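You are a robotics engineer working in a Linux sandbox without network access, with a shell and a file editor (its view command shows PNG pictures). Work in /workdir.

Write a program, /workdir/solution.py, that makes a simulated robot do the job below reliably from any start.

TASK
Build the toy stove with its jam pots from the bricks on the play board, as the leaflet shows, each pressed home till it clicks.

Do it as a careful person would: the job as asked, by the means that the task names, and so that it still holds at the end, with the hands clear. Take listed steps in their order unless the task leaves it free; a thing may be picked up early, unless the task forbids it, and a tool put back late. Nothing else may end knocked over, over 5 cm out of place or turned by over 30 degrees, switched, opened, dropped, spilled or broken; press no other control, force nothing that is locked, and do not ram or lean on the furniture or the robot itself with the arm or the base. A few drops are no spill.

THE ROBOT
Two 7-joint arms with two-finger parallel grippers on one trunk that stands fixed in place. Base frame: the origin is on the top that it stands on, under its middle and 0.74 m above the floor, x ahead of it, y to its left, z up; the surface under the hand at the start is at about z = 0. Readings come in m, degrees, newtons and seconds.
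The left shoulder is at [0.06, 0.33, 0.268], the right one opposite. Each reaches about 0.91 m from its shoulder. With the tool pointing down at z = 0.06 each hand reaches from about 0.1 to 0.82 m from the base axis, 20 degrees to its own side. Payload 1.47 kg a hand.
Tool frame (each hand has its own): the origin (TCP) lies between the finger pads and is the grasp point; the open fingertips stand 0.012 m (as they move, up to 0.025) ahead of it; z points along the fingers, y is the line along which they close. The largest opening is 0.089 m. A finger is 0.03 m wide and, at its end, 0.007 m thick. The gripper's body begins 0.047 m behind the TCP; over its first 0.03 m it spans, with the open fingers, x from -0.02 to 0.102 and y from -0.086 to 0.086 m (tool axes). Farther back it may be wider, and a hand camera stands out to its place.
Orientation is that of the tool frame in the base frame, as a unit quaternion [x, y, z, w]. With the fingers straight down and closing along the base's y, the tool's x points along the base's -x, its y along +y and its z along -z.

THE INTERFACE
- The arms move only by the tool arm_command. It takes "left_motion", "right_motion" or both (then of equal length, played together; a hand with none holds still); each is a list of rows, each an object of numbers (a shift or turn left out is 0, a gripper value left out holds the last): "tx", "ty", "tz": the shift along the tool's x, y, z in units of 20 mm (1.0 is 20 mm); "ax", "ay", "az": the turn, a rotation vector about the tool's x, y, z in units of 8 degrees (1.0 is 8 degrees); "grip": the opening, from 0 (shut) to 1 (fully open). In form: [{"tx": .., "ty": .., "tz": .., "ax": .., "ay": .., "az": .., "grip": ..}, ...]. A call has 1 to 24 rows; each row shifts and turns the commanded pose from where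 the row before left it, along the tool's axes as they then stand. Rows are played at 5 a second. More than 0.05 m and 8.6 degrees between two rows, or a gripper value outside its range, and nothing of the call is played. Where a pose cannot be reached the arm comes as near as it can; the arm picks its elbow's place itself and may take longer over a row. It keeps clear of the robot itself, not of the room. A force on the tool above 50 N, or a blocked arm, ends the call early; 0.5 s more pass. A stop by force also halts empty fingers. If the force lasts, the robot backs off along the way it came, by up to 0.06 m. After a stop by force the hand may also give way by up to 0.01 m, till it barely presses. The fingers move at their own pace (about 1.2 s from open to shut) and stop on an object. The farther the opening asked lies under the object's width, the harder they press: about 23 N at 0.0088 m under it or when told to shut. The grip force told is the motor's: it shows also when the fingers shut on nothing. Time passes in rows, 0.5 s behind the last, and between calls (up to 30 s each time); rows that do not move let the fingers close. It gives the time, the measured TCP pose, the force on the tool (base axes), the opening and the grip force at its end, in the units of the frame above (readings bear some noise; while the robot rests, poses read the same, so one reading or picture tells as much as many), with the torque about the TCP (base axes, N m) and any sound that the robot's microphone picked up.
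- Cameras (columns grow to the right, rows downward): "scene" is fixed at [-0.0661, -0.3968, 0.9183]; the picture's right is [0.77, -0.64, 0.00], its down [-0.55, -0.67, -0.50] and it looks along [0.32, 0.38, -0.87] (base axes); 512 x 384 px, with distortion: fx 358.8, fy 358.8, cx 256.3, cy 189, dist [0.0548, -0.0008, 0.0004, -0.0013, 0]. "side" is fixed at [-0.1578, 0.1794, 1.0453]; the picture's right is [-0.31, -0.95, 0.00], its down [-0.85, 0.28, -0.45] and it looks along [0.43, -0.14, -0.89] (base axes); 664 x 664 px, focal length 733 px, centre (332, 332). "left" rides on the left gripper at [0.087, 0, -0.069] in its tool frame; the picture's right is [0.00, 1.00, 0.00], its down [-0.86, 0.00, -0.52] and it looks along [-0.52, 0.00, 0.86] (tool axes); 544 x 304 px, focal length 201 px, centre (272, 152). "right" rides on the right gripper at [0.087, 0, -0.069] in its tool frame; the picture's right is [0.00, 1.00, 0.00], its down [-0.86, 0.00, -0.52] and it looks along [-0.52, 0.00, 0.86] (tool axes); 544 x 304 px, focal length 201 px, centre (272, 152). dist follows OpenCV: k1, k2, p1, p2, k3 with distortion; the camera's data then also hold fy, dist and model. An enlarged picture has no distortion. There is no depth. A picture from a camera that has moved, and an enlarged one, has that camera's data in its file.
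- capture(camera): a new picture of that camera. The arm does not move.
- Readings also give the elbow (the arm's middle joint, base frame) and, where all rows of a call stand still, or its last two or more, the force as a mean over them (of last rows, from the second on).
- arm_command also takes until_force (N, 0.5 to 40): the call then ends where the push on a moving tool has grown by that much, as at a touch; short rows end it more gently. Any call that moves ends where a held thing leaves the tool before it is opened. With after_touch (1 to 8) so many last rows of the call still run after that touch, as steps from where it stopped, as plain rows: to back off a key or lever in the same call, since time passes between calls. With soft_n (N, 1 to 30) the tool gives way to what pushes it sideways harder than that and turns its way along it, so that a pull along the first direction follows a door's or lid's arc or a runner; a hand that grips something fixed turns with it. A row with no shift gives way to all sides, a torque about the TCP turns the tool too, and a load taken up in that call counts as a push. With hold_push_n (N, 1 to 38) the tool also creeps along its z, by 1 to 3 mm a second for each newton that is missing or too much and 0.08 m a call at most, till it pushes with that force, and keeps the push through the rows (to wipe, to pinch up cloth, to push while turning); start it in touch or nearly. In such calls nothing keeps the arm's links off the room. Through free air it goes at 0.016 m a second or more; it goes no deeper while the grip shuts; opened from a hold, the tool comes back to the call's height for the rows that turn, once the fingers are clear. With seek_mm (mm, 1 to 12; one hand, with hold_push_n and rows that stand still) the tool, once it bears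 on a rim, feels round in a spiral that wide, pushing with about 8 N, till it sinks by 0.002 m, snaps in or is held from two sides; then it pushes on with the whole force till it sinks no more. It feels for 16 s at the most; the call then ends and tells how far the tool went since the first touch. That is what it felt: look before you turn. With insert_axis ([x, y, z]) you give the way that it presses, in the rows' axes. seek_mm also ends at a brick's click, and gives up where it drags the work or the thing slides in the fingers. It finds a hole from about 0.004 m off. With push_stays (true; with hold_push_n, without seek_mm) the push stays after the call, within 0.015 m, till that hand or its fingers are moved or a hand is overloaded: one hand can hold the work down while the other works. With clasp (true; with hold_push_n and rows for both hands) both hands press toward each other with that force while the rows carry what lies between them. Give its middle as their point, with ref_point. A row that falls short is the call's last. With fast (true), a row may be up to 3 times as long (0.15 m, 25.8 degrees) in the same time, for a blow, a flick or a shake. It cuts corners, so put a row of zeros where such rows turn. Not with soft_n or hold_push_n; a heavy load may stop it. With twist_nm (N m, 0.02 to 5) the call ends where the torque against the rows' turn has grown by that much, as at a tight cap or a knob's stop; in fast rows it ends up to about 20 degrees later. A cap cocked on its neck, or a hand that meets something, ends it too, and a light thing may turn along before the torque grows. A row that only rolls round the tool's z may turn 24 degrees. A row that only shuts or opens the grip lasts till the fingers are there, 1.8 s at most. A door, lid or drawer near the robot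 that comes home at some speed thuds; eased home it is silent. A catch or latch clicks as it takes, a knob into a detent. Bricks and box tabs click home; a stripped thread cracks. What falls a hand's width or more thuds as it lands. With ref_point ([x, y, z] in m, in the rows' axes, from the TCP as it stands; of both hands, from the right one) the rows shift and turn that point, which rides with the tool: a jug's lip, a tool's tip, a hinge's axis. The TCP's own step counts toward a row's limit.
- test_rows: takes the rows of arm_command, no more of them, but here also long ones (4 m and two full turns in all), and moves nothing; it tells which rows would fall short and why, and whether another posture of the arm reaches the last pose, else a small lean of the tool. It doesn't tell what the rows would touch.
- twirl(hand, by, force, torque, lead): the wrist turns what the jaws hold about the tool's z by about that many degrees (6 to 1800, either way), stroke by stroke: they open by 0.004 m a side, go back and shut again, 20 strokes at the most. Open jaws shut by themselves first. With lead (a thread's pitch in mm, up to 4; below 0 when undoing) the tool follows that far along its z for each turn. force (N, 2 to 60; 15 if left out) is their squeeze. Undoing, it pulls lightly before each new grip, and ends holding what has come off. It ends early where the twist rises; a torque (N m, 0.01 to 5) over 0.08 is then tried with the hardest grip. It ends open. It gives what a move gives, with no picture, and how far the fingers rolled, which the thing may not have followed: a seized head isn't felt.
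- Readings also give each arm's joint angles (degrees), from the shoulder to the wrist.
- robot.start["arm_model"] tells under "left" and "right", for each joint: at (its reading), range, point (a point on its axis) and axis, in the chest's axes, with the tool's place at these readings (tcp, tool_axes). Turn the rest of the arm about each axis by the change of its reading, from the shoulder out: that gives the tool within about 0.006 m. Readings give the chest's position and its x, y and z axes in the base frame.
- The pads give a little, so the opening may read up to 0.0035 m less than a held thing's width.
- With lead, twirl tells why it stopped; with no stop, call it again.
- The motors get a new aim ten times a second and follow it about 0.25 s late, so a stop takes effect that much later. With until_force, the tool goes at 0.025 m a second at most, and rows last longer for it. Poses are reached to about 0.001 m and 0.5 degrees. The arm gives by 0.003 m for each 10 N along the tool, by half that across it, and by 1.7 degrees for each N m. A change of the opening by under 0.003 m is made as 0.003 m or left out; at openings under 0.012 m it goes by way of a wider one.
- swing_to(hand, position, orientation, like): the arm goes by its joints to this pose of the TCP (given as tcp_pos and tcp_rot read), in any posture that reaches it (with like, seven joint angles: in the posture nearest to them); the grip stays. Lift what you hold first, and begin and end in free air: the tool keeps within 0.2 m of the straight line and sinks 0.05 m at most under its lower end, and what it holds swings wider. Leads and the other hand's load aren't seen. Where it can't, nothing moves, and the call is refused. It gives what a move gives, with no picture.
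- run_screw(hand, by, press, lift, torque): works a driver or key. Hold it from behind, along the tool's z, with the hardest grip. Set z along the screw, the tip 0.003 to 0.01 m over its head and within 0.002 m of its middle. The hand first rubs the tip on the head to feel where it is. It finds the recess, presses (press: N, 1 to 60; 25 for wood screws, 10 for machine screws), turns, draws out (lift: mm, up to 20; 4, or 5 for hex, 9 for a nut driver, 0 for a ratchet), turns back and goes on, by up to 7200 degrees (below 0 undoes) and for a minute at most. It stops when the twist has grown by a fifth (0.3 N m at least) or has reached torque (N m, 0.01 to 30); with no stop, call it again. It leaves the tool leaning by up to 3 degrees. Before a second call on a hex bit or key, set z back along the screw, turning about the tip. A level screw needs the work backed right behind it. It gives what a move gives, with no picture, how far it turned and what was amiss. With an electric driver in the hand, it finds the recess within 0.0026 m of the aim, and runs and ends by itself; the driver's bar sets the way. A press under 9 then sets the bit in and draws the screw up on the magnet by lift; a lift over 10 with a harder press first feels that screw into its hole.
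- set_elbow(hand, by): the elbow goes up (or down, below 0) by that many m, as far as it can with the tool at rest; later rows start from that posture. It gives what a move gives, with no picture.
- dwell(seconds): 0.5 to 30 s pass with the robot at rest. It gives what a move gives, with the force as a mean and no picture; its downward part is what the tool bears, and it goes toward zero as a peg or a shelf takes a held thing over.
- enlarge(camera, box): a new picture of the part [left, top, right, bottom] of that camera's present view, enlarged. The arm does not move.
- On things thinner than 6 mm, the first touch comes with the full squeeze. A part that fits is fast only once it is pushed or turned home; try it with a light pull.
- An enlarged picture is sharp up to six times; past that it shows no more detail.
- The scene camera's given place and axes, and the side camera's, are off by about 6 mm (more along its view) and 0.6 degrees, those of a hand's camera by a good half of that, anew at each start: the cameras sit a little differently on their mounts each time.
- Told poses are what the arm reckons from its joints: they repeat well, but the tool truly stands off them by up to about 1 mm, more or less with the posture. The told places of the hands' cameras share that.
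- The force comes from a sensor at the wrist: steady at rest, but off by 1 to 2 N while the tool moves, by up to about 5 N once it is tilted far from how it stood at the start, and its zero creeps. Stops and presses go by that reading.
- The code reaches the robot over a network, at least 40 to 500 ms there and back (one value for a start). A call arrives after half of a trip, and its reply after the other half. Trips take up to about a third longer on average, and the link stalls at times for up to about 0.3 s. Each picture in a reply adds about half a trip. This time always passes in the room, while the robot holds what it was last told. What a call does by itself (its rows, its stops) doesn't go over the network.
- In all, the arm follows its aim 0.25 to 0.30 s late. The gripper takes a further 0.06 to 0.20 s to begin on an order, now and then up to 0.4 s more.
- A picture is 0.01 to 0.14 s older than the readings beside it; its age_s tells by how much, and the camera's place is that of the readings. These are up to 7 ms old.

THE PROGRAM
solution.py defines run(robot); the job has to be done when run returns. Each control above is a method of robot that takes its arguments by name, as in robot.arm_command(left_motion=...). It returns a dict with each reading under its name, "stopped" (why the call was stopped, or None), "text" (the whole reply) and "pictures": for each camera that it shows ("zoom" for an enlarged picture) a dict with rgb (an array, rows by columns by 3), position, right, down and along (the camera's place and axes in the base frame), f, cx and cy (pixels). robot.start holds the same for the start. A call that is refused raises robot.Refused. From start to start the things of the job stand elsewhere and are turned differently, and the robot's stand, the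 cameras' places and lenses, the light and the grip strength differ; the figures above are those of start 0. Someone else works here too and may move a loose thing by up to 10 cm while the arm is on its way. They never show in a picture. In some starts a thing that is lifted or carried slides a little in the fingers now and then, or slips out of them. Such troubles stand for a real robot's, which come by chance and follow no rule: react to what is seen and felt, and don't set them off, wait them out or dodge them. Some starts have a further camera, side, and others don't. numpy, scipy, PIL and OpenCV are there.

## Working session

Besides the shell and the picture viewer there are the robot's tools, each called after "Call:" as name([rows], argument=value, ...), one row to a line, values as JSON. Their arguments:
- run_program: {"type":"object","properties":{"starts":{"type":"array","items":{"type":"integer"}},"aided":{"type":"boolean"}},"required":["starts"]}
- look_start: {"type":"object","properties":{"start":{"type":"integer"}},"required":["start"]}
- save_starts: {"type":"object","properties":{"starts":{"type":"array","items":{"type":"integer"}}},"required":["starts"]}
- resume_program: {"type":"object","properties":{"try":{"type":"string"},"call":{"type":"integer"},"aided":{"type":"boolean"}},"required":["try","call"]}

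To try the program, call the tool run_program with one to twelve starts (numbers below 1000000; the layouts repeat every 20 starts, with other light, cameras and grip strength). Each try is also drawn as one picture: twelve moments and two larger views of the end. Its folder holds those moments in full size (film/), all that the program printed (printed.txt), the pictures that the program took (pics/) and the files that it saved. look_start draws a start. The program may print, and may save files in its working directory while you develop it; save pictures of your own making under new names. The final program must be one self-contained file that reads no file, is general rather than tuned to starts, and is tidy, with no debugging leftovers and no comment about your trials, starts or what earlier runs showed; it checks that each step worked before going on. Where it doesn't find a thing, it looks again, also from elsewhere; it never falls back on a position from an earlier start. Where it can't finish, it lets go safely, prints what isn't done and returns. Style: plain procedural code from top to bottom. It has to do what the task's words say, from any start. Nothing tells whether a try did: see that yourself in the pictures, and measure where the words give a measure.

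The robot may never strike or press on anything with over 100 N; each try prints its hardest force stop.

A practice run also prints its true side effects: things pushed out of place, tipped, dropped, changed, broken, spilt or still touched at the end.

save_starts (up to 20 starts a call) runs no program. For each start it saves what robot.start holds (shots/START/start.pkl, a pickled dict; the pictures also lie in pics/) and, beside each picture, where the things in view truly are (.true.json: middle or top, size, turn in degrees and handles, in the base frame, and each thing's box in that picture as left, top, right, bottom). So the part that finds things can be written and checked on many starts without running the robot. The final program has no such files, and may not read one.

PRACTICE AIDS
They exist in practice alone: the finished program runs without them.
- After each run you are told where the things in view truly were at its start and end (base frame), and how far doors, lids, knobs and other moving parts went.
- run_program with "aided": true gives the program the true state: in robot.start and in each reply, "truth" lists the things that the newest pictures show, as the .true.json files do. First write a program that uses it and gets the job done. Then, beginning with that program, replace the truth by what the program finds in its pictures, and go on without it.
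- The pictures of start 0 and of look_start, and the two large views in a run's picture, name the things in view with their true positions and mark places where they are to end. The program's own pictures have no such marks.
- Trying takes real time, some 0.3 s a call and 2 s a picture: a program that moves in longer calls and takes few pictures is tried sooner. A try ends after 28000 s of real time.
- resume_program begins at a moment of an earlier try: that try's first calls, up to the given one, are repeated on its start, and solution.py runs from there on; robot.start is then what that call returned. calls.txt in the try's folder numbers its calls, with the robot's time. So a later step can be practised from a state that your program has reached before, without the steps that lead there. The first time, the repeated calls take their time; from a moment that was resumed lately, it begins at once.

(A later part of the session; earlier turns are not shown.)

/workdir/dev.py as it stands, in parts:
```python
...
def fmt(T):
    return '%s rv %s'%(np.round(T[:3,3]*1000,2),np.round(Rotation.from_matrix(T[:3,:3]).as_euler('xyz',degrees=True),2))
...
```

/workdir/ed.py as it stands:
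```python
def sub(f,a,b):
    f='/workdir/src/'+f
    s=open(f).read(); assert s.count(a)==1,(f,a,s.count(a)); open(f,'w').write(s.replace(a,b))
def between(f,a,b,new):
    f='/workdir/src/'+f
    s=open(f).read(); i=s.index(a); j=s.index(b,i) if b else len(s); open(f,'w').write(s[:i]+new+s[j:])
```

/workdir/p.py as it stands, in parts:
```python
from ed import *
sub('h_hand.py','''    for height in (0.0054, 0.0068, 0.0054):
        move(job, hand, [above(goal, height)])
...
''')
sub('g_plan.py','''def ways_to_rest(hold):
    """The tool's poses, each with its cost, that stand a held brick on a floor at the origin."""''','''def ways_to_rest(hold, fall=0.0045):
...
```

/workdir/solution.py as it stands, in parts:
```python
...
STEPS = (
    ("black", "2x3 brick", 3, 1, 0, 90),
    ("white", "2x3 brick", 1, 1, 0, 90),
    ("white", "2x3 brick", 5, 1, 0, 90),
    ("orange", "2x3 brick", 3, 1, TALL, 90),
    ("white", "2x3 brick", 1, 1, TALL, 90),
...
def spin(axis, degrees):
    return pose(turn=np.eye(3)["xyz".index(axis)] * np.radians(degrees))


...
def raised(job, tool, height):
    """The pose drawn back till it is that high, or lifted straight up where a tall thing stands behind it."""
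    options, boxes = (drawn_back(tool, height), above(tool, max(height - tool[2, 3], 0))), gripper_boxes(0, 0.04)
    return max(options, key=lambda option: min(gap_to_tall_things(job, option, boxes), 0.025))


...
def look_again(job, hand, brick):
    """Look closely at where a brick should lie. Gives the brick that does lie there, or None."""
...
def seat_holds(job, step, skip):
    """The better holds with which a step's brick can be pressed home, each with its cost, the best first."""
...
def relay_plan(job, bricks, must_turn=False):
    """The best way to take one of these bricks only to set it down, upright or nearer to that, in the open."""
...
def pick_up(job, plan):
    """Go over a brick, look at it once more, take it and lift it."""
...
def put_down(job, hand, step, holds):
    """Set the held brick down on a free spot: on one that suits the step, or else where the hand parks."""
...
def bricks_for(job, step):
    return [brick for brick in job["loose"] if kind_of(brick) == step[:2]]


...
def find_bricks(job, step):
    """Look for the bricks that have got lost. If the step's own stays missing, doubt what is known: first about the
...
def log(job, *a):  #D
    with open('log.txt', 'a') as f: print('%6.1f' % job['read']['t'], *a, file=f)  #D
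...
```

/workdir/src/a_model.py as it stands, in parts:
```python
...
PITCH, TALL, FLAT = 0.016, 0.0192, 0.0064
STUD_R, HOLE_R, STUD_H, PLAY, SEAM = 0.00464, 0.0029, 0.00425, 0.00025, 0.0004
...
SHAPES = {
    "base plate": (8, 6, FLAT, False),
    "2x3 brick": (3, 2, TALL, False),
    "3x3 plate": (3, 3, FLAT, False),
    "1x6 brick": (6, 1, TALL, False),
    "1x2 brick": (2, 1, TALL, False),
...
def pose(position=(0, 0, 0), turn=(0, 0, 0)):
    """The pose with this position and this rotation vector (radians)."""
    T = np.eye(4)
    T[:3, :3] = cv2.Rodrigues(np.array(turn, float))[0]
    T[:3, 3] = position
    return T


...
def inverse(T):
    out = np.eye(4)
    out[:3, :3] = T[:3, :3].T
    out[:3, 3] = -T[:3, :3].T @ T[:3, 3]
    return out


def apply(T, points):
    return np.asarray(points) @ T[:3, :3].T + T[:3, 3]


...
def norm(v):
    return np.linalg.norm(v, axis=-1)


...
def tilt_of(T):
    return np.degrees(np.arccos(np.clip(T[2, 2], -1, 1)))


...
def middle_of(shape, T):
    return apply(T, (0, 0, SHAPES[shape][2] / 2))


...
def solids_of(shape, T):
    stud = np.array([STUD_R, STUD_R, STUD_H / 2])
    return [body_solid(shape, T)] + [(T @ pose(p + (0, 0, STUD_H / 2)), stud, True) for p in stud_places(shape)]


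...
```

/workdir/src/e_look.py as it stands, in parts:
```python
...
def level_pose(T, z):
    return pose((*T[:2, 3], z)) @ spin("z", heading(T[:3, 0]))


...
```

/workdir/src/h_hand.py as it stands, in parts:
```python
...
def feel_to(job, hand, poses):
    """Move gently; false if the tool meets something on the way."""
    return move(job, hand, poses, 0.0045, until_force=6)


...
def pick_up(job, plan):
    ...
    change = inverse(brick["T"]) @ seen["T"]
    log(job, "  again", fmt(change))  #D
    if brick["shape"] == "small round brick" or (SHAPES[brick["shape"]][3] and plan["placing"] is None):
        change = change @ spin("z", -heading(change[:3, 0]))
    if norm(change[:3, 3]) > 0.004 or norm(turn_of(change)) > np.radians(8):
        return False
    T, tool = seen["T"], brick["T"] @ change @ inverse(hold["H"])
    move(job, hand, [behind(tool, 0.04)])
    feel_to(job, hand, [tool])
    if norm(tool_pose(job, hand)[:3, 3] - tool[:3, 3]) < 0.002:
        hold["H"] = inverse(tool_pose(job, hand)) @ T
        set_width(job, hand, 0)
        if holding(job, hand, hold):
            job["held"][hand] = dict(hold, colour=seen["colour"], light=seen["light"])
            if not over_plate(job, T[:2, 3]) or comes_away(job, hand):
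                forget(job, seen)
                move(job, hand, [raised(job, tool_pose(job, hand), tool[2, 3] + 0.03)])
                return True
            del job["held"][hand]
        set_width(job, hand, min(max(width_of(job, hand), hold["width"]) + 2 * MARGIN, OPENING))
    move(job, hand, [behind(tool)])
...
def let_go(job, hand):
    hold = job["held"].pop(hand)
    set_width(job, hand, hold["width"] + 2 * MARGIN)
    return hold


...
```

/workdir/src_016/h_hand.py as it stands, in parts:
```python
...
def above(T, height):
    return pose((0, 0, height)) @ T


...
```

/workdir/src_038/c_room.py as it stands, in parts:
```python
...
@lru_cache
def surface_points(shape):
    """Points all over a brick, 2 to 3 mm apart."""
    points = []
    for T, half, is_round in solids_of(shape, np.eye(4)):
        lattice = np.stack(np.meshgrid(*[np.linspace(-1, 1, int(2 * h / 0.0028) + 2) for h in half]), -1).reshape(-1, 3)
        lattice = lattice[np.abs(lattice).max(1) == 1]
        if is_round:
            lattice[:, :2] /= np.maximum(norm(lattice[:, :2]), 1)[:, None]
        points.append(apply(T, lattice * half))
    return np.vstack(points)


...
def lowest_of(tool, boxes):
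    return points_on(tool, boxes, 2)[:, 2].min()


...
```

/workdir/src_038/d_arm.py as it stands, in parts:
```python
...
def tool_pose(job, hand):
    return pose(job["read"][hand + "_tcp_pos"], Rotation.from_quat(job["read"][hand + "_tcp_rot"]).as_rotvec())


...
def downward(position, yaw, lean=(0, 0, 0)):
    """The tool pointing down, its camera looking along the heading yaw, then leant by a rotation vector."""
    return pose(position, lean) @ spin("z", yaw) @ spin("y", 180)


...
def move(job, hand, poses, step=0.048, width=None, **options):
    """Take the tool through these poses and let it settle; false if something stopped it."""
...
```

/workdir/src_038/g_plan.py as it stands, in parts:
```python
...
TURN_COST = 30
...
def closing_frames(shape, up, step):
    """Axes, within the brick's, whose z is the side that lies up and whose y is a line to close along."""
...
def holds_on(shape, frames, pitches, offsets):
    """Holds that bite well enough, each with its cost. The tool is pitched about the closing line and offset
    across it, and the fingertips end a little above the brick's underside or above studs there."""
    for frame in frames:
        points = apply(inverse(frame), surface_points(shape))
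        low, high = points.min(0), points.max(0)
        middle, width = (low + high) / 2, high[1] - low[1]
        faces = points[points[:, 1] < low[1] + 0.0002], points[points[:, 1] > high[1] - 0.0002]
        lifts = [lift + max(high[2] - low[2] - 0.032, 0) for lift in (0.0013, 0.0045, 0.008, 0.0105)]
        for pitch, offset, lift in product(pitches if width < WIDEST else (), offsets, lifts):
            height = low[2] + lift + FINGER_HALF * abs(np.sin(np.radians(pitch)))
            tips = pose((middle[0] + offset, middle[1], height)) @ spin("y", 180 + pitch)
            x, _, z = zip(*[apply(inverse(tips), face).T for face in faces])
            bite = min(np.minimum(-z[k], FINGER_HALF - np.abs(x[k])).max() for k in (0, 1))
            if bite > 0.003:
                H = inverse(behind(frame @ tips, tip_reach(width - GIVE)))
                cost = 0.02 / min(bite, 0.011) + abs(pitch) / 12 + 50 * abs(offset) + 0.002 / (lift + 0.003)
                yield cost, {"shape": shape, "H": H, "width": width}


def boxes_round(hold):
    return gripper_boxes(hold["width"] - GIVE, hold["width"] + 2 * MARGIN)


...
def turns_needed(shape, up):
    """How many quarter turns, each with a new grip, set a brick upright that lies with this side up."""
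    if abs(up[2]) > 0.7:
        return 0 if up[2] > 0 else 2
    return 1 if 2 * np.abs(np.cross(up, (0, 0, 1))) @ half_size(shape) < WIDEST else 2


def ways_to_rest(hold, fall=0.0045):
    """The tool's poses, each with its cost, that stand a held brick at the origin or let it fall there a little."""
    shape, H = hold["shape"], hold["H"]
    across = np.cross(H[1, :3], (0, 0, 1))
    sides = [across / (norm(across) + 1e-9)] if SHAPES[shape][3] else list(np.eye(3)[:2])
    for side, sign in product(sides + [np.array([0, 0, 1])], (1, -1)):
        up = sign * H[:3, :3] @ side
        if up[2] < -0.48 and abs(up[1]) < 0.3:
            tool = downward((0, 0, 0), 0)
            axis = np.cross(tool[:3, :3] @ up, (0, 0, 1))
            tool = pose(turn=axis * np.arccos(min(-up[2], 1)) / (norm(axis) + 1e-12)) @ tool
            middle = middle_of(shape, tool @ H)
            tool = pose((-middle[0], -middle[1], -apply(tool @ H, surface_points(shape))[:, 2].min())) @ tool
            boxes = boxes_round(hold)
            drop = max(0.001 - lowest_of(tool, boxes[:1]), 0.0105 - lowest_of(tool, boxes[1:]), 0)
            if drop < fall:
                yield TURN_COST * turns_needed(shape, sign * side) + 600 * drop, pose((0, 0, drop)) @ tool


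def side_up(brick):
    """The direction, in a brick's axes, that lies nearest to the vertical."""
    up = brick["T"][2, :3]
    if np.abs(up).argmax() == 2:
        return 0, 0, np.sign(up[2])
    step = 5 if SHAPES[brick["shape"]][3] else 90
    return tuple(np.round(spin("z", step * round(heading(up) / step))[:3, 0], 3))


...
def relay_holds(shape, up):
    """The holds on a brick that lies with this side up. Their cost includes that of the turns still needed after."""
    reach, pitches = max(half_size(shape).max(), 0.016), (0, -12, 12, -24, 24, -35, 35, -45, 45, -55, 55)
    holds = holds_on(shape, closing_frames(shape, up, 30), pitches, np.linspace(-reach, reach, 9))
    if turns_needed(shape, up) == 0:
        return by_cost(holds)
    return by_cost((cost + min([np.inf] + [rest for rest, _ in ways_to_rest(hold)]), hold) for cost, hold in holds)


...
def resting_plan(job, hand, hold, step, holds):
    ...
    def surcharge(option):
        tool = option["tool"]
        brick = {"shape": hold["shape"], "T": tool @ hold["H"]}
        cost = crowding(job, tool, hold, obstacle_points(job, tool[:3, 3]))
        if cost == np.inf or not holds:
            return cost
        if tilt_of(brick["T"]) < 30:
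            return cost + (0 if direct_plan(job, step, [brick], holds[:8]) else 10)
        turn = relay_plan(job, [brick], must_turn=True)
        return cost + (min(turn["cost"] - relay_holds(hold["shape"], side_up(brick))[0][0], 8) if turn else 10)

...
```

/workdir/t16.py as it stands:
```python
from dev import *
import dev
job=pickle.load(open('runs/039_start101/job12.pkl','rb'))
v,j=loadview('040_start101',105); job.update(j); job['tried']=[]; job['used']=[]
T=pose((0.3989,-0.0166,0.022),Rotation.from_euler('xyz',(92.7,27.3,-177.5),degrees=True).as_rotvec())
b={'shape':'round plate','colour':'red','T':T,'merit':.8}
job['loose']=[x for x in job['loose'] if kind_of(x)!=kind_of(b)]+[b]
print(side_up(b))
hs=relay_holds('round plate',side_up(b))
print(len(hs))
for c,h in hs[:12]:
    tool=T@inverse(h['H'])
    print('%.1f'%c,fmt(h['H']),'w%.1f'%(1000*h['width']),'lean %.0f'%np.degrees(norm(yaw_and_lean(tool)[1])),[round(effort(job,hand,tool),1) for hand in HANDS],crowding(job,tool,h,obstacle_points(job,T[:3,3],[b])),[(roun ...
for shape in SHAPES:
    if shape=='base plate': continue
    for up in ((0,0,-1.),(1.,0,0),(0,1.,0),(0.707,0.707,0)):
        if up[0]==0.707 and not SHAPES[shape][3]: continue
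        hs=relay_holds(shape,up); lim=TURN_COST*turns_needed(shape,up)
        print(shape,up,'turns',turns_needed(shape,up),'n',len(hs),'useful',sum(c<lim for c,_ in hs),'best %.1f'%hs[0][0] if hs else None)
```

```bash
cd /workdir && python3 - <<'EOF'
from ed import *
sub('g_plan.py','''        points = apply(inverse(frame), surface_points(shape))
        low, high = points.min(0), points.max(0)
        middle, width = (low + high) / 2, high[1] - low[1]
        faces = points[points[:, 1] < low[1] + 0.0002], points[points[:, 1] > high[1] - 0.0002]
''','''        points = apply(inverse(frame), surface_points(shape))
        low, high = points.min(0), points.max(0)
        if abs(frame[2, 1]) < 0.5:
            points = points[surface_points(shape)[:, 2] < SHAPES[shape][2] - PLAY]
        middle, width = (low + high) / 2, np.ptp(points[:, 1])
        faces = [points[np.abs(points[:, 1] - y) < 0.0002] for y in (points[:, 1].min(), points[:, 1].max())]
''')
between('g_plan.py','def ways_to_rest(','def side_up(','''def ways_to_rest(hold, fall=0.0045):
    """The tool's poses, each with its cost, that stand a held brick at the origin or let it fall there a little.
    One that is to stand upright may be left leaning, so far as it then rights itself."""
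    shape, H, boxes = hold["shape"], hold["H"], boxes_round(hold)
    across = np.cross(H[1, :3], (0, 0, 1))
    sides = [across / (norm(across) + 1e-9)] if SHAPES[shape][3] else list(np.eye(3)[:2])
    for side, sign in product(sides + [np.array([0, 0, 1])], (1, -1)):
        up, turns = sign * H[:3, :3] @ side, turns_needed(shape, sign * side)
        for lean in (0,) if turns else (0, 12) if SHAPES[shape][2] > FLAT else (0, 20, 35):
            pitch = np.arccos(np.clip(-up[2], -1, 1)) - np.radians(lean)
            if 0 <= pitch < 1.1 and abs(up[1]) < 0.3:
                tool = downward((0, 0, 0), 0)
                axis = np.cross(tool[:3, :3] @ up, (0, 0, 1))
                tool = pose(turn=axis * pitch / (norm(axis) + 1e-12)) @ tool
                middle = middle_of(shape, tool @ H)
                tool = pose((-middle[0], -middle[1], -apply(tool @ H, surface_points(shape))[:, 2].min())) @ tool
                drop = max(0.001 - lowest_of(tool, boxes[:1]), 0.0105 - lowest_of(tool, boxes[1:]), 0)
                if drop < fall:
                    yield TURN_COST * turns + 600 * drop + lean / 6, pose((0, 0, drop)) @ tool


def settled(shape, T):
    """How a brick comes to rest that is let go at this pose."""
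    return level_pose(T, apply(T, surface_points(shape))[:, 2].min()) if tilt_of(T) < 45 else T


''')
sub('g_plan.py','''(0, -12, 12, -24, 24, -35, 35, -45, 45, -55, 55)
    holds = holds_on(shape, closing_frames(shape, up, 30), pitches, np.linspace(-reach, reach, 9))''','''np.arange(-5, 6) * 12
    holds = holds_on(shape, closing_frames(shape, up, 30), pitches, np.linspace(-reach, reach, 13))''')
sub('g_plan.py','''"T": tool @ hold["H"]}
        cost = crowding''','''"T": settled(hold["shape"], tool @ hold["H"])}
        cost = crowding''')
sub('h_hand.py','''    feel_to(job, hand, [tool])
    T = tool_pose(job, hand) @ job["held"][hand]["H"]
    job["used"].append(T[:2, 3])
    hold = let_go(job, hand)
''','''    if feel_to(job, hand, [above(tool, 0.002)]):
        move(job, hand, [above(tool, -0.002)], 0.0013, until_force=3)
    hold = job["held"][hand]
    T = settled(hold["shape"], tool_pose(job, hand) @ hold["H"])
    job["used"].append(T[:2, 3])
    let_go(job, hand)
''')
EOF
sed -i 's/^        hs=relay_holds(shape,up); lim/        t0=time.time(); hs=relay_holds(shape,up); print("%.1fs"%(time.time()-t0),end=" "); lim/' t16.py; python3 t16.py; python3 - <<'EOF'
from dev import *
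for c,h in relay_holds('round plate',(0,0,-1.))[:60:6]: print('%.1f'%c,fmt(h['H']),'pitch %.0f'%tilt_of(h['H']),[(round(float(r),1)) for r,_ in ways_to_rest(h)])
EOF
```

```text
(np.float64(-0.423), np.float64(0.906), np.float64(0.0))
603
8.5 [-12.11  -0.    19.02] rv [-103.2   -24.44  -84.46] w31.5 lean 15 [np.float64(0.8), np.float64(0.4)] 0 [30.0, np.float64(4.0), 5.8]
8.6 [-10.66   0.    17.01] rv [-90.   -25.03 -90.  ] w31.5 lean 3 [np.float64(1.2), np.float64(0.2)] 0 [30.0, 5.8]
8.8 [-11.39  -0.    22.44] rv [-103.2   -24.44  -84.46] w31.5 lean 15 [np.float64(0.8), np.float64(0.4)] 0 [30.0, 3.3, 5.8]
9.1 [-10.66   0.    19.51] rv [-90.   -25.03 -90.  ] w31.5 lean 3 [np.float64(1.2), np.float64(0.2)] 0 [30.0, 5.8]
9.1 [-9.51 -0.   18.46] rv [-103.2   -24.44  -84.46] w31.5 lean 15 [np.float64(0.8), np.float64(0.4)] 0 [30.0, np.float64(5.5), np.float64(6.0)]
9.3 [-12.78  -0.    15.89] rv [-103.2   -24.44  -84.46] w31.5 lean 15 [np.float64(0.8), np.float64(0.4)] inf [30.0, np.float64(4.6), 5.8]
9.4 [-7.99  0.   19.51] rv [-90.   -25.03 -90.  ] w31.5 lean 3 [np.float64(1.3), np.float64(0.2)] 0 [30.0, np.float64(6.3)]
9.5 [-14.  -0.  23.] rv [-103.2   -24.44  -84.46] w31.5 lean 15 [np.float64(0.7), np.float64(0.4)] 0 [30.0, 3.3, 5.8]
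9.5 [-7.99  0.   17.01] rv [-90.   -25.03 -90.  ] w31.5 lean 3 [np.float64(1.3), np.float64(0.2)] 0 [30.0, np.float64(7.1)]
9.6 [-14.72  -0.    19.57] rv [-103.2   -24.44  -84.46] w31.5 lean 15 [np.float64(0.7), np.float64(0.4)] 0 [30.0, 3.3, 5.8]
9.7 [-8.78 -0.   21.89] rv [-103.2   -24.44  -84.46] w31.5 lean 15 [np.float64(0.8), np.float64(0.4)] 0 [30.0, np.float64(4.8), 5.8]
9.7 [-10.69  -0.    20.38] rv [-116.17  -22.74  -79.25] w31.5 lean 26 [np.float64(0.5), np.float64(0.5)] inf [30.0, np.float64(4.4), 5.8]
1.3s 2x3 brick (0, 0, -1.0) turns 2 n 2068 useful 680 best 35.0
1.2s 2x3 brick (1.0, 0, 0) turns 1 n 1820 useful 168 best 5.5
1.5s 2x3 brick (0, 1.0, 0) turns 1 n 1909 useful 143 best 5.7
0.8s 3x3 plate (0, 0, -1.0) turns 2 n 968 useful 336 best 36.7
1.5s 3x3 plate (1.0, 0, 0) turns 1 n 1795 useful 286 best 6.2
1.3s 3x3 plate (0, 1.0, 0) turns 1 n 1795 useful 286 best 6.2
0.7s 1x6 brick (0, 0, -1.0) turns 2 n 1108 useful 508 best 35.0
0.7s 1x6 brick (1.0, 0, 0) turns 1 n 986 useful 120 best 5.7
0.4s 1x6 brick (0, 1.0, 0) turns 2 n 526 useful 212 best 36.2
1.4s 1x2 brick (0, 0, -1.0) turns 2 n 1996 useful 534 best 35.1
1.4s 1x2 brick (1.0, 0, 0) turns 1 n 1835 useful 215 best 5.4
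0.9s 1x2 brick (0, 1.0, 0) turns 1 n 1175 useful 111 best 6.7
2.6s round brick (0, 0, -1.0) turns 2 n 4296 useful 1028 best 35.4
0.7s round brick (1.0, 0, 0) turns 1 n 741 useful 115 best 6.6
0.7s round brick (0, 1.0, 0) turns 1 n 741 useful 115 best 6.6
0.7s round brick (0.707, 0.707, 0) turns 1 n 813 useful 127 best 6.4
0.9s round plate (0, 0, -1.0) turns 2 n 1188 useful 160 best 39.7
0.7s round plate (1.0, 0, 0) turns 1 n 521 useful 140 best 8.5
0.6s round plate (0, 1.0, 0) turns 1 n 521 useful 140 best 8.5
0.8s round plate (0.707, 0.707, 0) turns 1 n 594 useful 156 best 8.5
2.8s small round brick (0, 0, -1.0) turns 2 n 3944 useful 276 best 37.5
0.3s small round brick (1.0, 0, 0) turns 1 n 187 useful 16 best 11.3
0.3s small round brick (0, 1.0, 0) turns 1 n 187 useful 16 best 11.3
0.3s small round brick (0.707, 0.707, 0) turns 1 n 286 useful 27 best 10.0
39.7 [ 7.15  0.   19.64] rv [56.31 25.66 73.9 ] pitch 60 [30.5]
39.7 [-7.15 -0.   19.64] rv [  40.89   48.59 -130.89] pitch 60 [30.5, 60.1]
39.7 [-7.15 -0.   19.64] rv [-56.31 -25.66  73.9 ] pitch 60 [30.5, 60.1]
40.2 [-7.15 -0.   19.64] rv [ 60.   0. -90.] pitch 60 [30.5, 60.1]
40.2 [ 4.   -0.   21.19] rv [ 19.96 -30.6  144.49] pitch 36 [31.6, 60.0]
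40.2 [ 4.    0.   21.19] rv [-19.96  30.6  -35.51] pitch 36 [31.6, 60.0]
40.5 [ 6.69 -0.   20.01] rv [ 43.89 -21.81 111.12] pitch 48 [32.0]
40.8 [ 9.92 -0.   21.24] rv [ 40.89 -48.59 130.89] pitch 60 [30.5]
40.8 [-9.92  0.   21.24] rv [-40.89  48.59 130.89] pitch 60 [30.5, 60.0]
40.8 [-9.92 -0.   21.24] rv [-40.89 -48.59  49.11] pitch 60 [30.5, 60.0]
```

```bash
cd /workdir && python3 - <<'EOF'
from ed import *
sub('g_plan.py','''        if abs(frame[2, 1]) < 0.5:
            points = points[surface_points(shape)[:, 2] < SHAPES[shape][2] - PLAY]
''','''        if frame[2, 2] < 0.5 and abs(frame[2, 1]) < 0.5:
            points = apply(inverse(frame), surface_points(shape, studs=False))
''')
sub('g_plan.py','''    across it, and the fingertips end a little above the brick's underside or above studs there."""''','''    across it, and the fingertips end a little above the brick's underside or above studs there. The sides of its
    studs don't count as a hold on a fallen brick."""''')
sub('c_room.py','''def surface_points(shape):''','''def surface_points(shape, studs=True):''')
sub('c_room.py','''    for T, half, is_round in solids_of(shape, np.eye(4)):
        lattice''','''    for T, half, is_round in solids_of(shape, np.eye(4))[:None if studs else 1]:
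        lattice''')
EOF
python3 t16.py | tail -24; python3 - <<'EOF'
from dev import *
for c,h in relay_holds('round plate',(0,0,-1.))[:90:6]: print('%.1f'%c,fmt(h['H']),'pitch %.0f'%tilt_of(h['H']),[(round(float(r),1)) for r,_ in ways_to_rest(h)])
EOF
```

```text
1.5s 2x3 brick (0, 0, -1.0) turns 2 n 2068 useful 680 best 35.0
1.3s 2x3 brick (1.0, 0, 0) turns 1 n 1858 useful 188 best 5.2
1.6s 2x3 brick (0, 1.0, 0) turns 1 n 1947 useful 163 best 5.2
0.8s 3x3 plate (0, 0, -1.0) turns 2 n 968 useful 336 best 36.7
1.5s 3x3 plate (1.0, 0, 0) turns 1 n 1831 useful 308 best 6.2
1.3s 3x3 plate (0, 1.0, 0) turns 1 n 1831 useful 308 best 6.2
0.8s 1x6 brick (0, 0, -1.0) turns 2 n 1108 useful 508 best 35.0
0.8s 1x6 brick (1.0, 0, 0) turns 1 n 1016 useful 134 best 5.7
0.4s 1x6 brick (0, 1.0, 0) turns 2 n 526 useful 212 best 36.2
1.5s 1x2 brick (0, 0, -1.0) turns 2 n 1996 useful 534 best 35.1
1.4s 1x2 brick (1.0, 0, 0) turns 1 n 1875 useful 243 best 5.1
1.0s 1x2 brick (0, 1.0, 0) turns 1 n 1216 useful 139 best 6.4
2.6s round brick (0, 0, -1.0) turns 2 n 4296 useful 1028 best 35.4
0.7s round brick (1.0, 0, 0) turns 1 n 782 useful 143 best 6.3
0.8s round brick (0, 1.0, 0) turns 1 n 782 useful 143 best 6.3
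0.9s round brick (0.707, 0.707, 0) turns 1 n 865 useful 163 best 5.8
1.0s round plate (0, 0, -1.0) turns 2 n 1188 useful 160 best 39.7
0.7s round plate (1.0, 0, 0) turns 1 n 568 useful 165 best 8.1
0.7s round plate (0, 1.0, 0) turns 1 n 568 useful 165 best 8.1
0.8s round plate (0.707, 0.707, 0) turns 1 n 653 useful 196 best 7.9
2.4s small round brick (0, 0, -1.0) turns 2 n 3944 useful 276 best 37.5
0.3s small round brick (1.0, 0, 0) turns 1 n 197 useful 23 best 10.3
0.3s small round brick (0, 1.0, 0) turns 1 n 197 useful 23 best 10.3
0.4s small round brick (0.707, 0.707, 0) turns 1 n 301 useful 36 best 8.8
39.7 [ 7.15  0.   19.64] rv [56.31 25.66 73.9 ] pitch 60 [30.5]
39.7 [-7.15 -0.   19.64] rv [  40.89   48.59 -130.89] pitch 60 [30.5, 60.1]
39.7 [-7.15 -0.   19.64] rv [-56.31 -25.66  73.9 ] pitch 60 [30.5, 60.1]
40.2 [-7.15 -0.   19.64] rv [ 60.   0. -90.] pitch 60 [30.5, 60.1]
40.2 [ 4.   -0.   21.19] rv [ 19.96 -30.6  144.49] pitch 36 [31.6, 60.0]
40.2 [ 4.    0.   21.19] rv [-19.96  30.6  -35.51] pitch 36 [31.6, 60.0]
40.5 [ 6.69 -0.   20.01] rv [ 43.89 -21.81 111.12] pitch 48 [32.0]
40.8 [ 9.92 -0.   21.24] rv [ 40.89 -48.59 130.89] pitch 60 [30.5]
40.8 [-9.92  0.   21.24] rv [-40.89  48.59 130.89] pitch 60 [30.5, 60.0]
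40.8 [-9.92 -0.   21.24] rv [-40.89 -48.59  49.11] pitch 60 [30.5, 60.0]
40.9 [ 4.9   0.   21.99] rv [-43.89  21.81 -68.88] pitch 48 [30.4]
41.0 [ 4.    0.   21.18] rv [ 0. 36. -0.] pitch 36 [31.6, 60.0]
41.1 [ 8.49 -0.   17.33] rv [  0. -60. 180.] pitch 60 [32.1]
41.1 [-8.49  0.   17.33] rv [  0. -60.  -0.] pitch 60 [32.1, 60.1]
41.1 [ 8.49  0.   17.33] rv [40.89 48.59 49.11] pitch 60 [32.1]
```

```bash
cd /workdir && cat > e_common.py <<'EOF'

_turns_needed = turns_needed
def aim_for(target):
    """target: 1 upright, -1 upside down, 0 on its side, 2 on its end"""
    global turns_needed
    if target == 1: turns_needed = _turns_needed
    elif target == -1: turns_needed = lambda shape, up: _turns_needed(shape, -np.asarray(up, float))
    elif target == 0: turns_needed = lambda shape, up: int(abs(up[2]) > 0.7 or (abs(up[0]) > 0.7 and not SHAPES[shape][3]))
    else: turns_needed = lambda shape, up: int(abs(up[0]) < 0.7)
    relay_holds.cache_clear()

def the_brick(job, step):
    if not find_bricks(job, step): return None
    return max(bricks_for(job, step), key=lambda b: (tilt_of(b["T"]) > 30, -norm(b["T"][:2, 3] - (0.4, job["centre"][1]))))

def one_turn(job, step, target):
    aim_for(target)
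    for k in range(6):
        brick = the_brick(job, step)
        if brick is None: return "gone"
        if turns_needed(step[1], side_up(brick)) == 0: return "already"
        plan = relay_plan(job, [brick], must_turn=True) or relay_plan(job, [brick])
        if plan is None: log(job, "NO PLAN"); return "noplan"
        log(job, "plan", plan["hand"], "cost %.2f" % plan["cost"], "tool", fmt(plan["tool"]), "H", fmt(plan["hold"]["H"]))
        if pick_up(job, plan):
            put_down(job, plan["hand"], step, seat_holds(job, STEPS[len(job["model"]) - 1], ()) if target == 1 and step == STEPS[len(job["model"]) - 1] else ())
            note = "." * k
            if plan["hand"] in job["held"]:
                job["held"].pop(plan["hand"]); log(job, "LOST"); job["last seen"] = tool_pose(job, plan["hand"])[:3, 3]; note += "lost "
                move(job, plan["hand"], [raised(job, tool_pose(job, plan["hand"]), 0.15)])
            brick = the_brick(job, step)
            return note + ("gone" if brick is None else "%d" % tilt_of(brick["T"]))
    return "nopick"

def bring(job, step, target, most=6):
    job["tried"], job["used"], out = [], [], []
    log(job, "BRING", step[:2], target)
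    for _ in range(most):
        result = one_turn(job, step, target)
        if result == "already": break
        out.append(result + "@%d" % job["read"]["t"])
        if result in ("gone", "noplan"): break
    print(step[:2], "aim", target, out, flush=True)
EOF
cat > e7.py <<'EOF'
def _run(robot):
    job = pickle.load(open("/workdir/runs/039_start101/job12.pkl", "rb"))
    job.update(pickle.load(open("/workdir/runs/039_start101/views/108.pkl", "rb"))["job"])
    job.update(robot=robot, read=robot.start, busy="right", used=[])
    job["loose"] = [b for b in job["loose"] if b["shape"] != "round plate" or b["colour"] != "red"]
    step = STEPS[11]
    look_again(job, "right", {"colour": "red", "shape": "round plate", "T": pose((0.398, 0.081, 0.0166)) @ spin("x", 180)})
    for _ in range(4):
        bring(job, step, -1, 4)
        bring(job, step, 1)
EOF
cat > exp.sh <<'EOF'
#!/bin/bash
# usage: exp.sh body.py...  -> solution.py = sources + bodies (a body defines _run)
cat src/*.py "$@" > solution.py
EOF
./exp.sh e_common.py e7.py; python3 -m py_compile solution.py
```

```text
(no output)
```

Call:
resume_program(try="039_start101", call=491)

```text
start 101: the program ran to its end; ended at 1463 s after 422 calls; force stops 0; side effects: none; picture: runs/041_start101/film.png
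truly, at the start (base frame, m): green base plate middle [0.278, 0.059, 0.011], turned -88.0 degrees; black two-by-three brick middle [0.427, 0.349, 0.018], turned -168.0 degrees; white two-by-three brick middle [0.209, 0.423, 0.015], turned 87.0 degrees; white two-by-three brick middle [0.576, 0.347, 0.012], turned 173.0 degrees; orange two-by-three brick middle [0.378, 0.083, 0.018], turned -52.0 degrees; white two-by-three brick middle [0.292, 0.198, 0.018], turned -126.0 degrees; white two-by-three brick middle [0.397, 0.192, 0.018], turned -34.0 degrees; dark grey three-by-three building plate middle [0.33, -0.335, 0.005], turned 85.0 degrees; dark grey three-by-three building plate middle [0.283, -0.068, 0.011], turned 42.0 degrees; white one-by-six brick middle [0.094, -0.093, 0.012], turned -137.0 degrees; purple round brick middle [0.221, -0.16, 0.018], turned 105.0 degrees; blue round brick middle [0.55, 0.405, 0.012], turned -38.0 degrees; red round plate middle [0.259, -0.339, 0.005], turned 108.0 degrees; blue round brick middle [0.297, 0.267, 0.018], turned 55.0 degrees; yellow one-by-two brick middle [0.193, 0.07, 0.016], turned -172.0 degrees; black round plate middle [0.12, -0.166, 0.005], turned 164.0 degrees
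truly, at the end (base frame, m): green base plate middle [0.275, 0.061, 0.011], turned -89.0 degrees; black two-by-three brick middle [0.267, 0.061, 0.024], turned -179.0 degrees; white two-by-three brick middle [0.268, 0.029, 0.043], turned 1.0 degrees; white two-by-three brick middle [0.266, 0.093, 0.043], turned 1.0 degrees; orange two-by-three brick middle [0.267, 0.061, 0.043], turned -179.0 degrees; white two-by-three brick middle [0.268, 0.029, 0.024], turned -179.0 degrees; white two-by-three brick middle [0.266, 0.092, 0.024], turned -179.0 degrees; dark grey three-by-three building plate middle [0.268, 0.037, 0.056], turned 91.0 degrees; dark grey three-by-three building plate middle [0.266, 0.085, 0.056], turned -179.0 degrees; white one-by-six brick middle [0.283, 0.061, 0.069], turned 91.0 degrees; purple round brick middle [0.258, 0.092, 0.069], turned -88.0 degrees; blue round brick middle [0.55, 0.405, 0.012], turned -38.0 degrees; red round plate middle [0.398, -0.003, 0.011], turned -21.0 degrees; blue round brick middle [0.26, 0.028, 0.069], turned -89.0 degrees; yellow one-by-two brick middle [0.193, 0.07, 0.016], turned -172.0 degrees; black round plate middle [0.12, -0.166, 0.005], turned 164.0 degrees
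('red', 'round plate') aim -1 []
('red', 'round plate') aim 1 ['179@732', '92@763', '0@817']
('red', 'round plate') aim -1 ['179@844']
('red', 'round plate') aim 1 ['179@894', '92@935', '.0@972']
('red', 'round plate') aim -1 ['90@997', '179@1025']
('red', 'round plate') aim 1 ['179@1053', '179@1079', '179@1115', '89@1163', '0@1195']
('red', 'round plate') aim -1 ['90@1228', '.168@1265']
('red', 'round plate') aim 1 ['179@1293', '.179@1347', '179@1382', '90@1435', '0@1463']
```

```bash
cd /workdir && grep -v "elbow\|lifted\|picture\|identify\|doubt" runs/041_start101/log.txt | grep -B3 -A4 "until_force': 3" | cut -c1-175 | grep -v "^--" | sed 's/\[ *-\?[0-9]\+ \+-\?[0-9]\+ \+-\?[0-9]\+ \+-\?[0-9]\+ \+-\?[0-9]\+ \+-\?[0-9]\+ \+-\?[0-9]\+\]//' | head -100
```

```text
 725.8     > r 23  [334.2 -87.8  60.5] yaw 90.3 lean 31.4 F [-0.8, -0.2, 0.7] w 31.5 28 
 725.8   hold [-0.3 -0.1  0. ] [-0.8 -0.   1.3] q 0.84 H [-6.8 -0.5 19.5] [-56.3 -23.9  75.1]
 728.0     > r 7 {'until_force': 6} [333.6 -86.2  38.3] yaw 89.7 lean 30.2 F [-0.9, 0.1, 0.9] w 31.5 28 
 729.6     > r 5 {'until_force': 3} [333.3 -87.   35.4] yaw 90.0 lean 30.6 F [-0.3, -0.5, 1.6] w 31.5 28  stopped in row 5 (right hand): the force
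 730.8     > r 1  [333.3 -87.   35.4] yaw 90.0 lean 30.6 F [-0.6, 0.0, 0.9] w 39.6 0 
 732.0     > r 3  [ 331.5 -118.    86.6] yaw 90.0 lean 30.6 F [-0.7, -0.3, 0.4] w 39.6 0 
 732.0   found red round plate [342.8 -48.9  16.7] [-179.9    0.3   -4.1] raw z 15.9 m 0.83 [ 1.25  1.81 -0.62 -3.24]
 732.0 plan right cost 40.23 tool [347.  -57.2  36.2] [179.8  36.2 -64.2] H [ 4.   0.  21.2] [-32.2  17.1 -65. ]
 810.8     > l 23  [430.   39.   58.3] yaw 90.3 lean 58.0 F [1.7, -0.4, 0.4] w 31.5 28 
 811.7   hold [-0.5  0.2  0.2] [-0.3 -0.1  0. ] q 0.88 H [-11.5   0.3  19. ] [-103.7   22.9  -95.5]
 813.9     > l 7 {'until_force': 6} [430.5  39.1  35. ] yaw 90.2 lean 57.4 F [1.9, -0.2, 0.2] w 31.5 28 
 815.6     > l 5 {'until_force': 3} [430.6  39.1  31.9] yaw 90.0 lean 57.3 F [1.6, -0.5, 0.7] w 31.5 28  stopped in row 5 (left hand): the 
 816.6     > l 1  [430.6  39.1  31.8] yaw 90.0 lean 57.3 F [1.7, -0.4, 0.4] w 39.1 0 
 817.8     > l 3  [430.2  89.7  63.9] yaw 90.0 lean 57.3 F [1.8, -0.2, 0.2] w 39.1 0 
 817.8   found red round plate [429.7  29.8   6. ] [ 0.   0.  23.6] raw z 5.5 m 0.85 [ 1.13  1.22 -0.55 -2.46]
 817.8 BRING ('red', 'round plate') -1
 837.7     > l 7  [429.5  50.6  61.3] yaw -90.2 lean 30.0 F [2.0, -0.3, 0.3] w 31.5 28 
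 838.6   hold [ 0.9 -0.6 -0.8] [ 0.5  0.3 -0.2] q 0.84 H [-17.1  -0.6  24.1] [-123.5   25.7 -105.4]
 840.8     > l 7 {'until_force': 6} [430.1  51.4  37.9] yaw -90.2 lean 30.0 F [1.9, -0.6, 0.2] w 31.5 28 
 842.2     > l 4 {'until_force': 3} [430.9  51.8  35.2] yaw -90.6 lean 29.9 F [1.9, -0.5, 0.7] w 31.5 28  stopped in row 4 (left hand): the
 843.5     > l 1  [430.9  51.9  35.1] yaw -90.6 lean 29.9 F [2.1, -0.4, 0.2] w 39.6 0 
 844.7     > l 3  [431.7  82.5  86.9] yaw -90.6 lean 29.9 F [2.1, -0.4, 0.2] w 39.6 0 
 844.7   found red round plate [428.   49.5  16.8] [-179.4    0.1  152.5] raw z 15.5 m 0.86 [ 1.41  1.78 -0.66 -3.04]
 844.7 BRING ('red', 'round plate') 1
 888.2     > l 24  [428.9 145.2  60.8] yaw -90.0 lean 31.8 F [1.9, -0.2, 0.6] w 31.5 28 
 888.2   hold [-0.5  0.7 -0.3] [-1.2  1.4  1. ] q 0.87 H [-8.1 -0.5 20.7] [-41.9  48.2 129.6]
 890.2     > l 6 {'until_force': 6} [431.4 144.2  38.4] yaw -89.6 lean 29.8 F [1.9, -0.3, 0.5] w 31.5 28 
 892.0     > l 5 {'until_force': 3} [430.3 144.7  35.2] yaw -89.6 lean 29.8 F [1.8, -0.2, 0.9] w 31.5 28  stopped in row 5 (left hand): the
 893.2     > l 1  [430.3 144.7  35.1] yaw -89.6 lean 29.8 F [1.9, -0.4, 0.5] w 39.6 0 
 894.4     > l 3  [431.5 174.1  87.5] yaw -89.6 lean 29.8 F [2.1, -0.3, 0.0] w 39.6 0 
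 894.4   found red round plate [421.7 102.8  16.7] [179.7  -0.   -0.8] raw z 15.6 m 0.86 [ 1.47  1.88 -0.69 -3.1 ]
 894.4 plan right cost 39.81 tool [414.8  91.3  32.8] [179.7 -59.8  59.4] H [-7.2 -0.  19.6] [-56.3 -25.7  73.9]
 928.5     > r 23  [333.9 -89.   60.5] yaw 90.2 lean 31.2 F [-0.6, 0.2, 0.4] w 31.5 28 
 930.2   hold [-0.6 -0.1 -0.4] [-0.4 -0.3  0.7] q 0.85 H [-7.6 -0.6 20.3] [-55.9 -24.7  74.6]
 932.1     > r 6 {'until_force': 6} [333.2 -87.7  38. ] yaw 90.2 lean 30.6 F [-0.7, 0.2, 0.4] w 31.5 28 
 933.5     > r 5 {'until_force': 3} [333.4 -88.   36.5] yaw 90.2 lean 30.7 F [-0.7, 0.0, 0.8] w 31.5 28  stopped in row 4 (right hand): the
 934.5     > r 1  [333.4 -88.   36.4] yaw 90.2 lean 30.6 F [-0.7, -0.1, 0.6] w 39.6 0 
 935.7     > r 3  [ 332.6 -118.9   88.2] yaw 90.2 lean 30.6 F [-1.1, 0.2, 0.5] w 39.6 0 
 935.7   found red round plate [335.  -68.7  22. ] [  92.8   27.4 -178.7] raw z 22.4 m 0.88 [ 0.79  0.98 -0.51 -2.63]
 935.7 plan right cost 7.87 tool [334.3 -52.2  37.4] [177.5  14.5  89.5] H [-12.1  -0.   19. ] [-103.2  -24.4  -84.5]
 963.5     > l 7  [430.5  38.3  58.3] yaw 89.7 lean 57.7 F [2.4, -0.5, 0.5] w 31.5 28 
 965.9   hold [-0.7 -0.8 -0. ] [ 0.1 -0.7  0.2] q 0.86 H [-12.1   0.8  19.8] [-103.8  -25.7  -84. ]
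 968.1     > l 7 {'until_force': 6} [430.7  39.9  35.3] yaw 90.2 lean 57.6 F [2.3, -0.4, 0.9] w 31.5 28 
 969.7     > l 5 {'until_force': 3} [431.   39.6  32.1] yaw 90.7 lean 57.5 F [2.4, -0.3, 0.8] w 31.5 28  stopped in row 5 (left hand): the 
 970.9     > l 1  [431.   39.7  32.1] yaw 90.7 lean 57.5 F [2.2, -0.4, 0.6] w 39.6 0 
 972.1     > l 3  [429.8  90.5  64.6] yaw 90.7 lean 57.5 F [2.5, -0.4, 0.5] w 39.6 0 
 972.1   found red round plate [430.7  29.8   6. ] [  0.    0.  -26.1] raw z 5.8 m 0.87 [ 1.18  1.27 -0.57 -2.51]
 972.1 BRING ('red', 'round plate') -1
 990.8     > l 3  [429.8  50.9  60.9] yaw -90.3 lean 29.6 F [2.1, -0.7, 0.7] w 31.5 28 
 990.8   hold [ 0.7  0.7 -0.9] [-1.2  1.1 -0.6] q 0.85 H [-17.4  -0.5  24.4] [-124.   -26.7  -75.3]
 993.0     > l 7 {'until_force': 6} [431.2  51.8  37.6] yaw -91.1 lean 30.0 F [2.1, -0.5, 0.8] w 31.5 28 
 994.5     > l 5 {'until_force': 3} [432.3  52.   35.4] yaw -91.0 lean 30.0 F [2.1, -0.6, 1.0] w 31.5 27  stopped in row 4 (left hand): the force 
 995.8     > l 1  [432.1  52.1  35.4] yaw -91.5 lean 30.0 F [2.2, -0.8, 0.6] w 39.6 0 
 997.0     > l 3  [432.5  82.9  87.3] yaw -91.5 lean 30.0 F [2.2, -0.6, 0.7] w 39.6 0 
 997.0   found red round plate [430.1  24.6  21.8] [ 90.2  28.2 178.6] raw z 21.8 m 0.86 [ 0.82  1.13 -0.51 -2.77]
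 997.0 plan left cost 8.13 tool [430.4  16.8  37.9] [178.1  11.8 -91.9] H [-4.3  0.  17.4] [-76.2 -29.3  83.2]
1019.2     > l 13  [430.  133.1  59.1] yaw 90.1 lean 56.9 F [2.3, -0.5, 0.9] w 31.3 28 
1019.2   hold [ 0.9 -0.6  0.4] [ 0.  -0.9  2.1] q 0.86 H [-5.9  0.8 17.4] [-76.5 -18.2  87.3]
1021.2     > l 6 {'until_force': 6} [430.3 134.2  37.8] yaw 92.7 lean 57.3 F [2.7, -0.4, 1.0] w 31.3 28 
1022.9     > l 5 {'until_force': 3} [431.  134.4  34.3] yaw 91.8 lean 57.4 F [2.5, 0.0, 1.2] w 31.3 28  stopped in row 5 (left hand): the f
1024.1     > l 1  [430.9 134.3  34.3] yaw 91.8 lean 57.4 F [2.3, -0.4, 0.9] w 39.6 0 
1025.3     > l 3  [429.4 185.1  66.3] yaw 92.0 lean 57.4 F [2.4, -0.7, 0.6] w 39.6 0 
1025.3   found red round plate [430.6 127.7  16.9] [-179.6   -0.7   45.4] raw z 16.3 m 0.86 [ 1.11  1.22 -0.53 -2.73]
1025.3 BRING ('red', 'round plate') 1
1047.6     > l 7  [430.2  36.3  60.7] yaw 90.1 lean 54.2 F [2.2, -0.5, 0.9] w 31.3 28 
1047.6   hold [-0.   0.  -0.2] [-0.2 -0.  -0.3] q 0.91 H [-9.2  0.4 17.9] [  36.8   42.9 -131.7]
1049.8     > l 7 {'until_force': 6} [430.6  36.9  36.9] yaw 89.9 lean 54.2 F [2.3, -0.5, 0.9] w 31.3 27 
1051.2     > l 5 {'until_force': 3} [430.6  37.   34.7] yaw 89.9 lean 54.2 F [2.3, -0.6, 1.5] w 31.3 28  stopped in row 4 (left hand): the 
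1052.4     > l 1  [430.7  37.   34.7] yaw 89.9 lean 54.2 F [2.4, -0.3, 1.2] w 39.6 0 
1053.6     > l 3  [431.2  85.6  69.5] yaw 89.9 lean 54.2 F [2.3, -0.5, 1.2] w 39.6 0 
1053.6   found red round plate [430.   28.8  16.7] [-179.8   -0.2   63. ] raw z 16.0 m 0.86 [ 1.13  1.22 -0.54 -2.53]
1053.6 plan left cost 39.71 tool [429.3  42.2  32.8] [179.9 -59.8 -86.9] H [-7.2 -0.  19.6] [  40.9   48.6 -130.9]
1109.1     > l 18  [420.8 233.1  61.2] yaw 60.3 lean 34.2 F [2.5, -1.1, 1.0] w 31.5 28 
1109.1   hold [0.4 0.  0.7] [-1.6 -2.   0.3] q 0.89 H [-8.2  0.1 20.7] [  44.7   33.7 -119.9]
1111.3     > l 7 {'until_force': 6} [418.9 233.6  36.5] yaw 59.8 lean 36.1 F [2.3, -1.1, 0.9] w 31.5 28 
1112.6     > l 4 {'until_force': 3} [418.8 233.3  35.1] yaw 59.8 lean 36.1 F [2.5, -1.1, 1.2] w 31.5 28  stopped in row 4 (left hand): the force o
1114.1     > l 1  [418.8 233.4  35.1] yaw 59.8 lean 36.1 F [2.6, -1.2, 0.8] w 39.6 0 
1115.3     > l 3  [401.2 202.6  83.4] yaw 59.8 lean 36.1 F [2.4, -1.2, 1.0] w 39.6 0 
1115.3   found red round plate [439.7 271.   16.7] [ 180.     0.2 -120.2] raw z 15.7 m 0.81 [ 1.21  1.89 -0.66 -3.04]
1115.3 plan left cost 39.71 tool [433.  282.6  32.7] [-179.7  -59.9  -60.4] H [-7.2 -0.  19.6] [-56.3 -25.7  73.9]
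1154.6     > l 18  [356.1 266.6  61.2] yaw 59.9 lean 31.4 F [2.4, -1.0, 0.9] w 31.5 28 
1157.0   hold [-0.1 -0.3 -0.5] [-0.7  0.6  0.8] q 0.86 H [-6.8  0.2 19.7] [-55.7 -24.4  72.4]
1159.3     > l 7 {'until_force': 6} [356.5 267.8  37.9] yaw 59.5 lean 30.8 F [2.1, -0.7, 1.0] w 31.5 28 
1160.8     > l 4 {'until_force': 3} [356.9 267.8  35.4] yaw 59.5 lean 30.8 F [2.5, -1.1, 1.1] w 31.5 28  stopped in row 4 (left hand): the 
1162.0     > l 1  [356.9 267.7  35.3] yaw 59.5 lean 30.8 F [2.2, -0.8, 0.7] w 39.6 0 
1163.2     > l 3  [340.1 241.7  86.4] yaw 59.5 lean 30.8 F [2.4, -0.9, 0.9] w 39.6 0 
1163.2   found red round plate [364.8 280.3  21.7] [ 89.6  28.  151.3] raw z 21.1 m 0.89 [ 1.23  1.36 -0.68 -2.49]
1163.2 plan left cost 8.04 tool [372.8 293.8  37.9] [-177.9   11.6   61.9] H [-12.1   0.   19. ] [-103.8  -29.3  -83.2]
1186.5     > l 24  [427.7 -25.   58.1] yaw 90.1 lean 61.3 F [2.3, -0.2, 1.1] w 31.3 28 
1187.6   hold [-1.4  1.1 -0.1] [4.  1.9 0.8] q 0.89 H [-12.4   0.4  16.7] [-95.  -28.1 -87.9]
1191.0     > l 7 {'until_force': 6} [431.  -24.6  33.8] yaw 89.6 lean 65.4 F [2.4, -0.3, 1.6] w 31.3 27 
1192.6     > l 5 {'until_force': 3} [430.9 -25.   30.3] yaw 89.6 lean 65.4 F [2.3, -0.3, 1.7] w 31.3 28 
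1194.1     > l 1  [430.8 -25.   30.3] yaw 89.6 lean 65.4 F [2.2, -0.3, 1.6] w 39.1 0 
1195.3     > l 3  [430.9  30.2  54.5] yaw 89.6 lean 65.4 F [2.3, -0.4, 1.4] w 39.1 0 
1195.3   found red round plate [430.1 -33.5   6. ] [  0.    0.  -27.9] raw z 6.0 m 0.90 [ 1.26  1.38 -0.61 -2.74]
1195.3 BRING ('red', 'round plate') -1
1221.1     > r 23  [429.2 -27.4  60.8] yaw 90.0 lean 29.4 F [-0.6, -0.4, 0.5] w 31.5 28 
1223.0   hold [-0.1  0.   0.1] [0.1 0.2 0.5] q 0.80 H [-16.5  -0.7  25.2] [123.2 -26.1  74.9]
1225.2     > r 7 {'until_force': 6} [429.2 -27.3  38.1] yaw 90.0 lean 29.4 F [-0.3, 0.1, 0.4] w 31.5 28 
1226.7     > r 5 {'until_force': 3} [429.3 -27.4  36.6] yaw 90.5 lean 29.4 F [-1.0, 0.1, 0.6] w 31.5 28  stopped in row 4 (right hand): the
```

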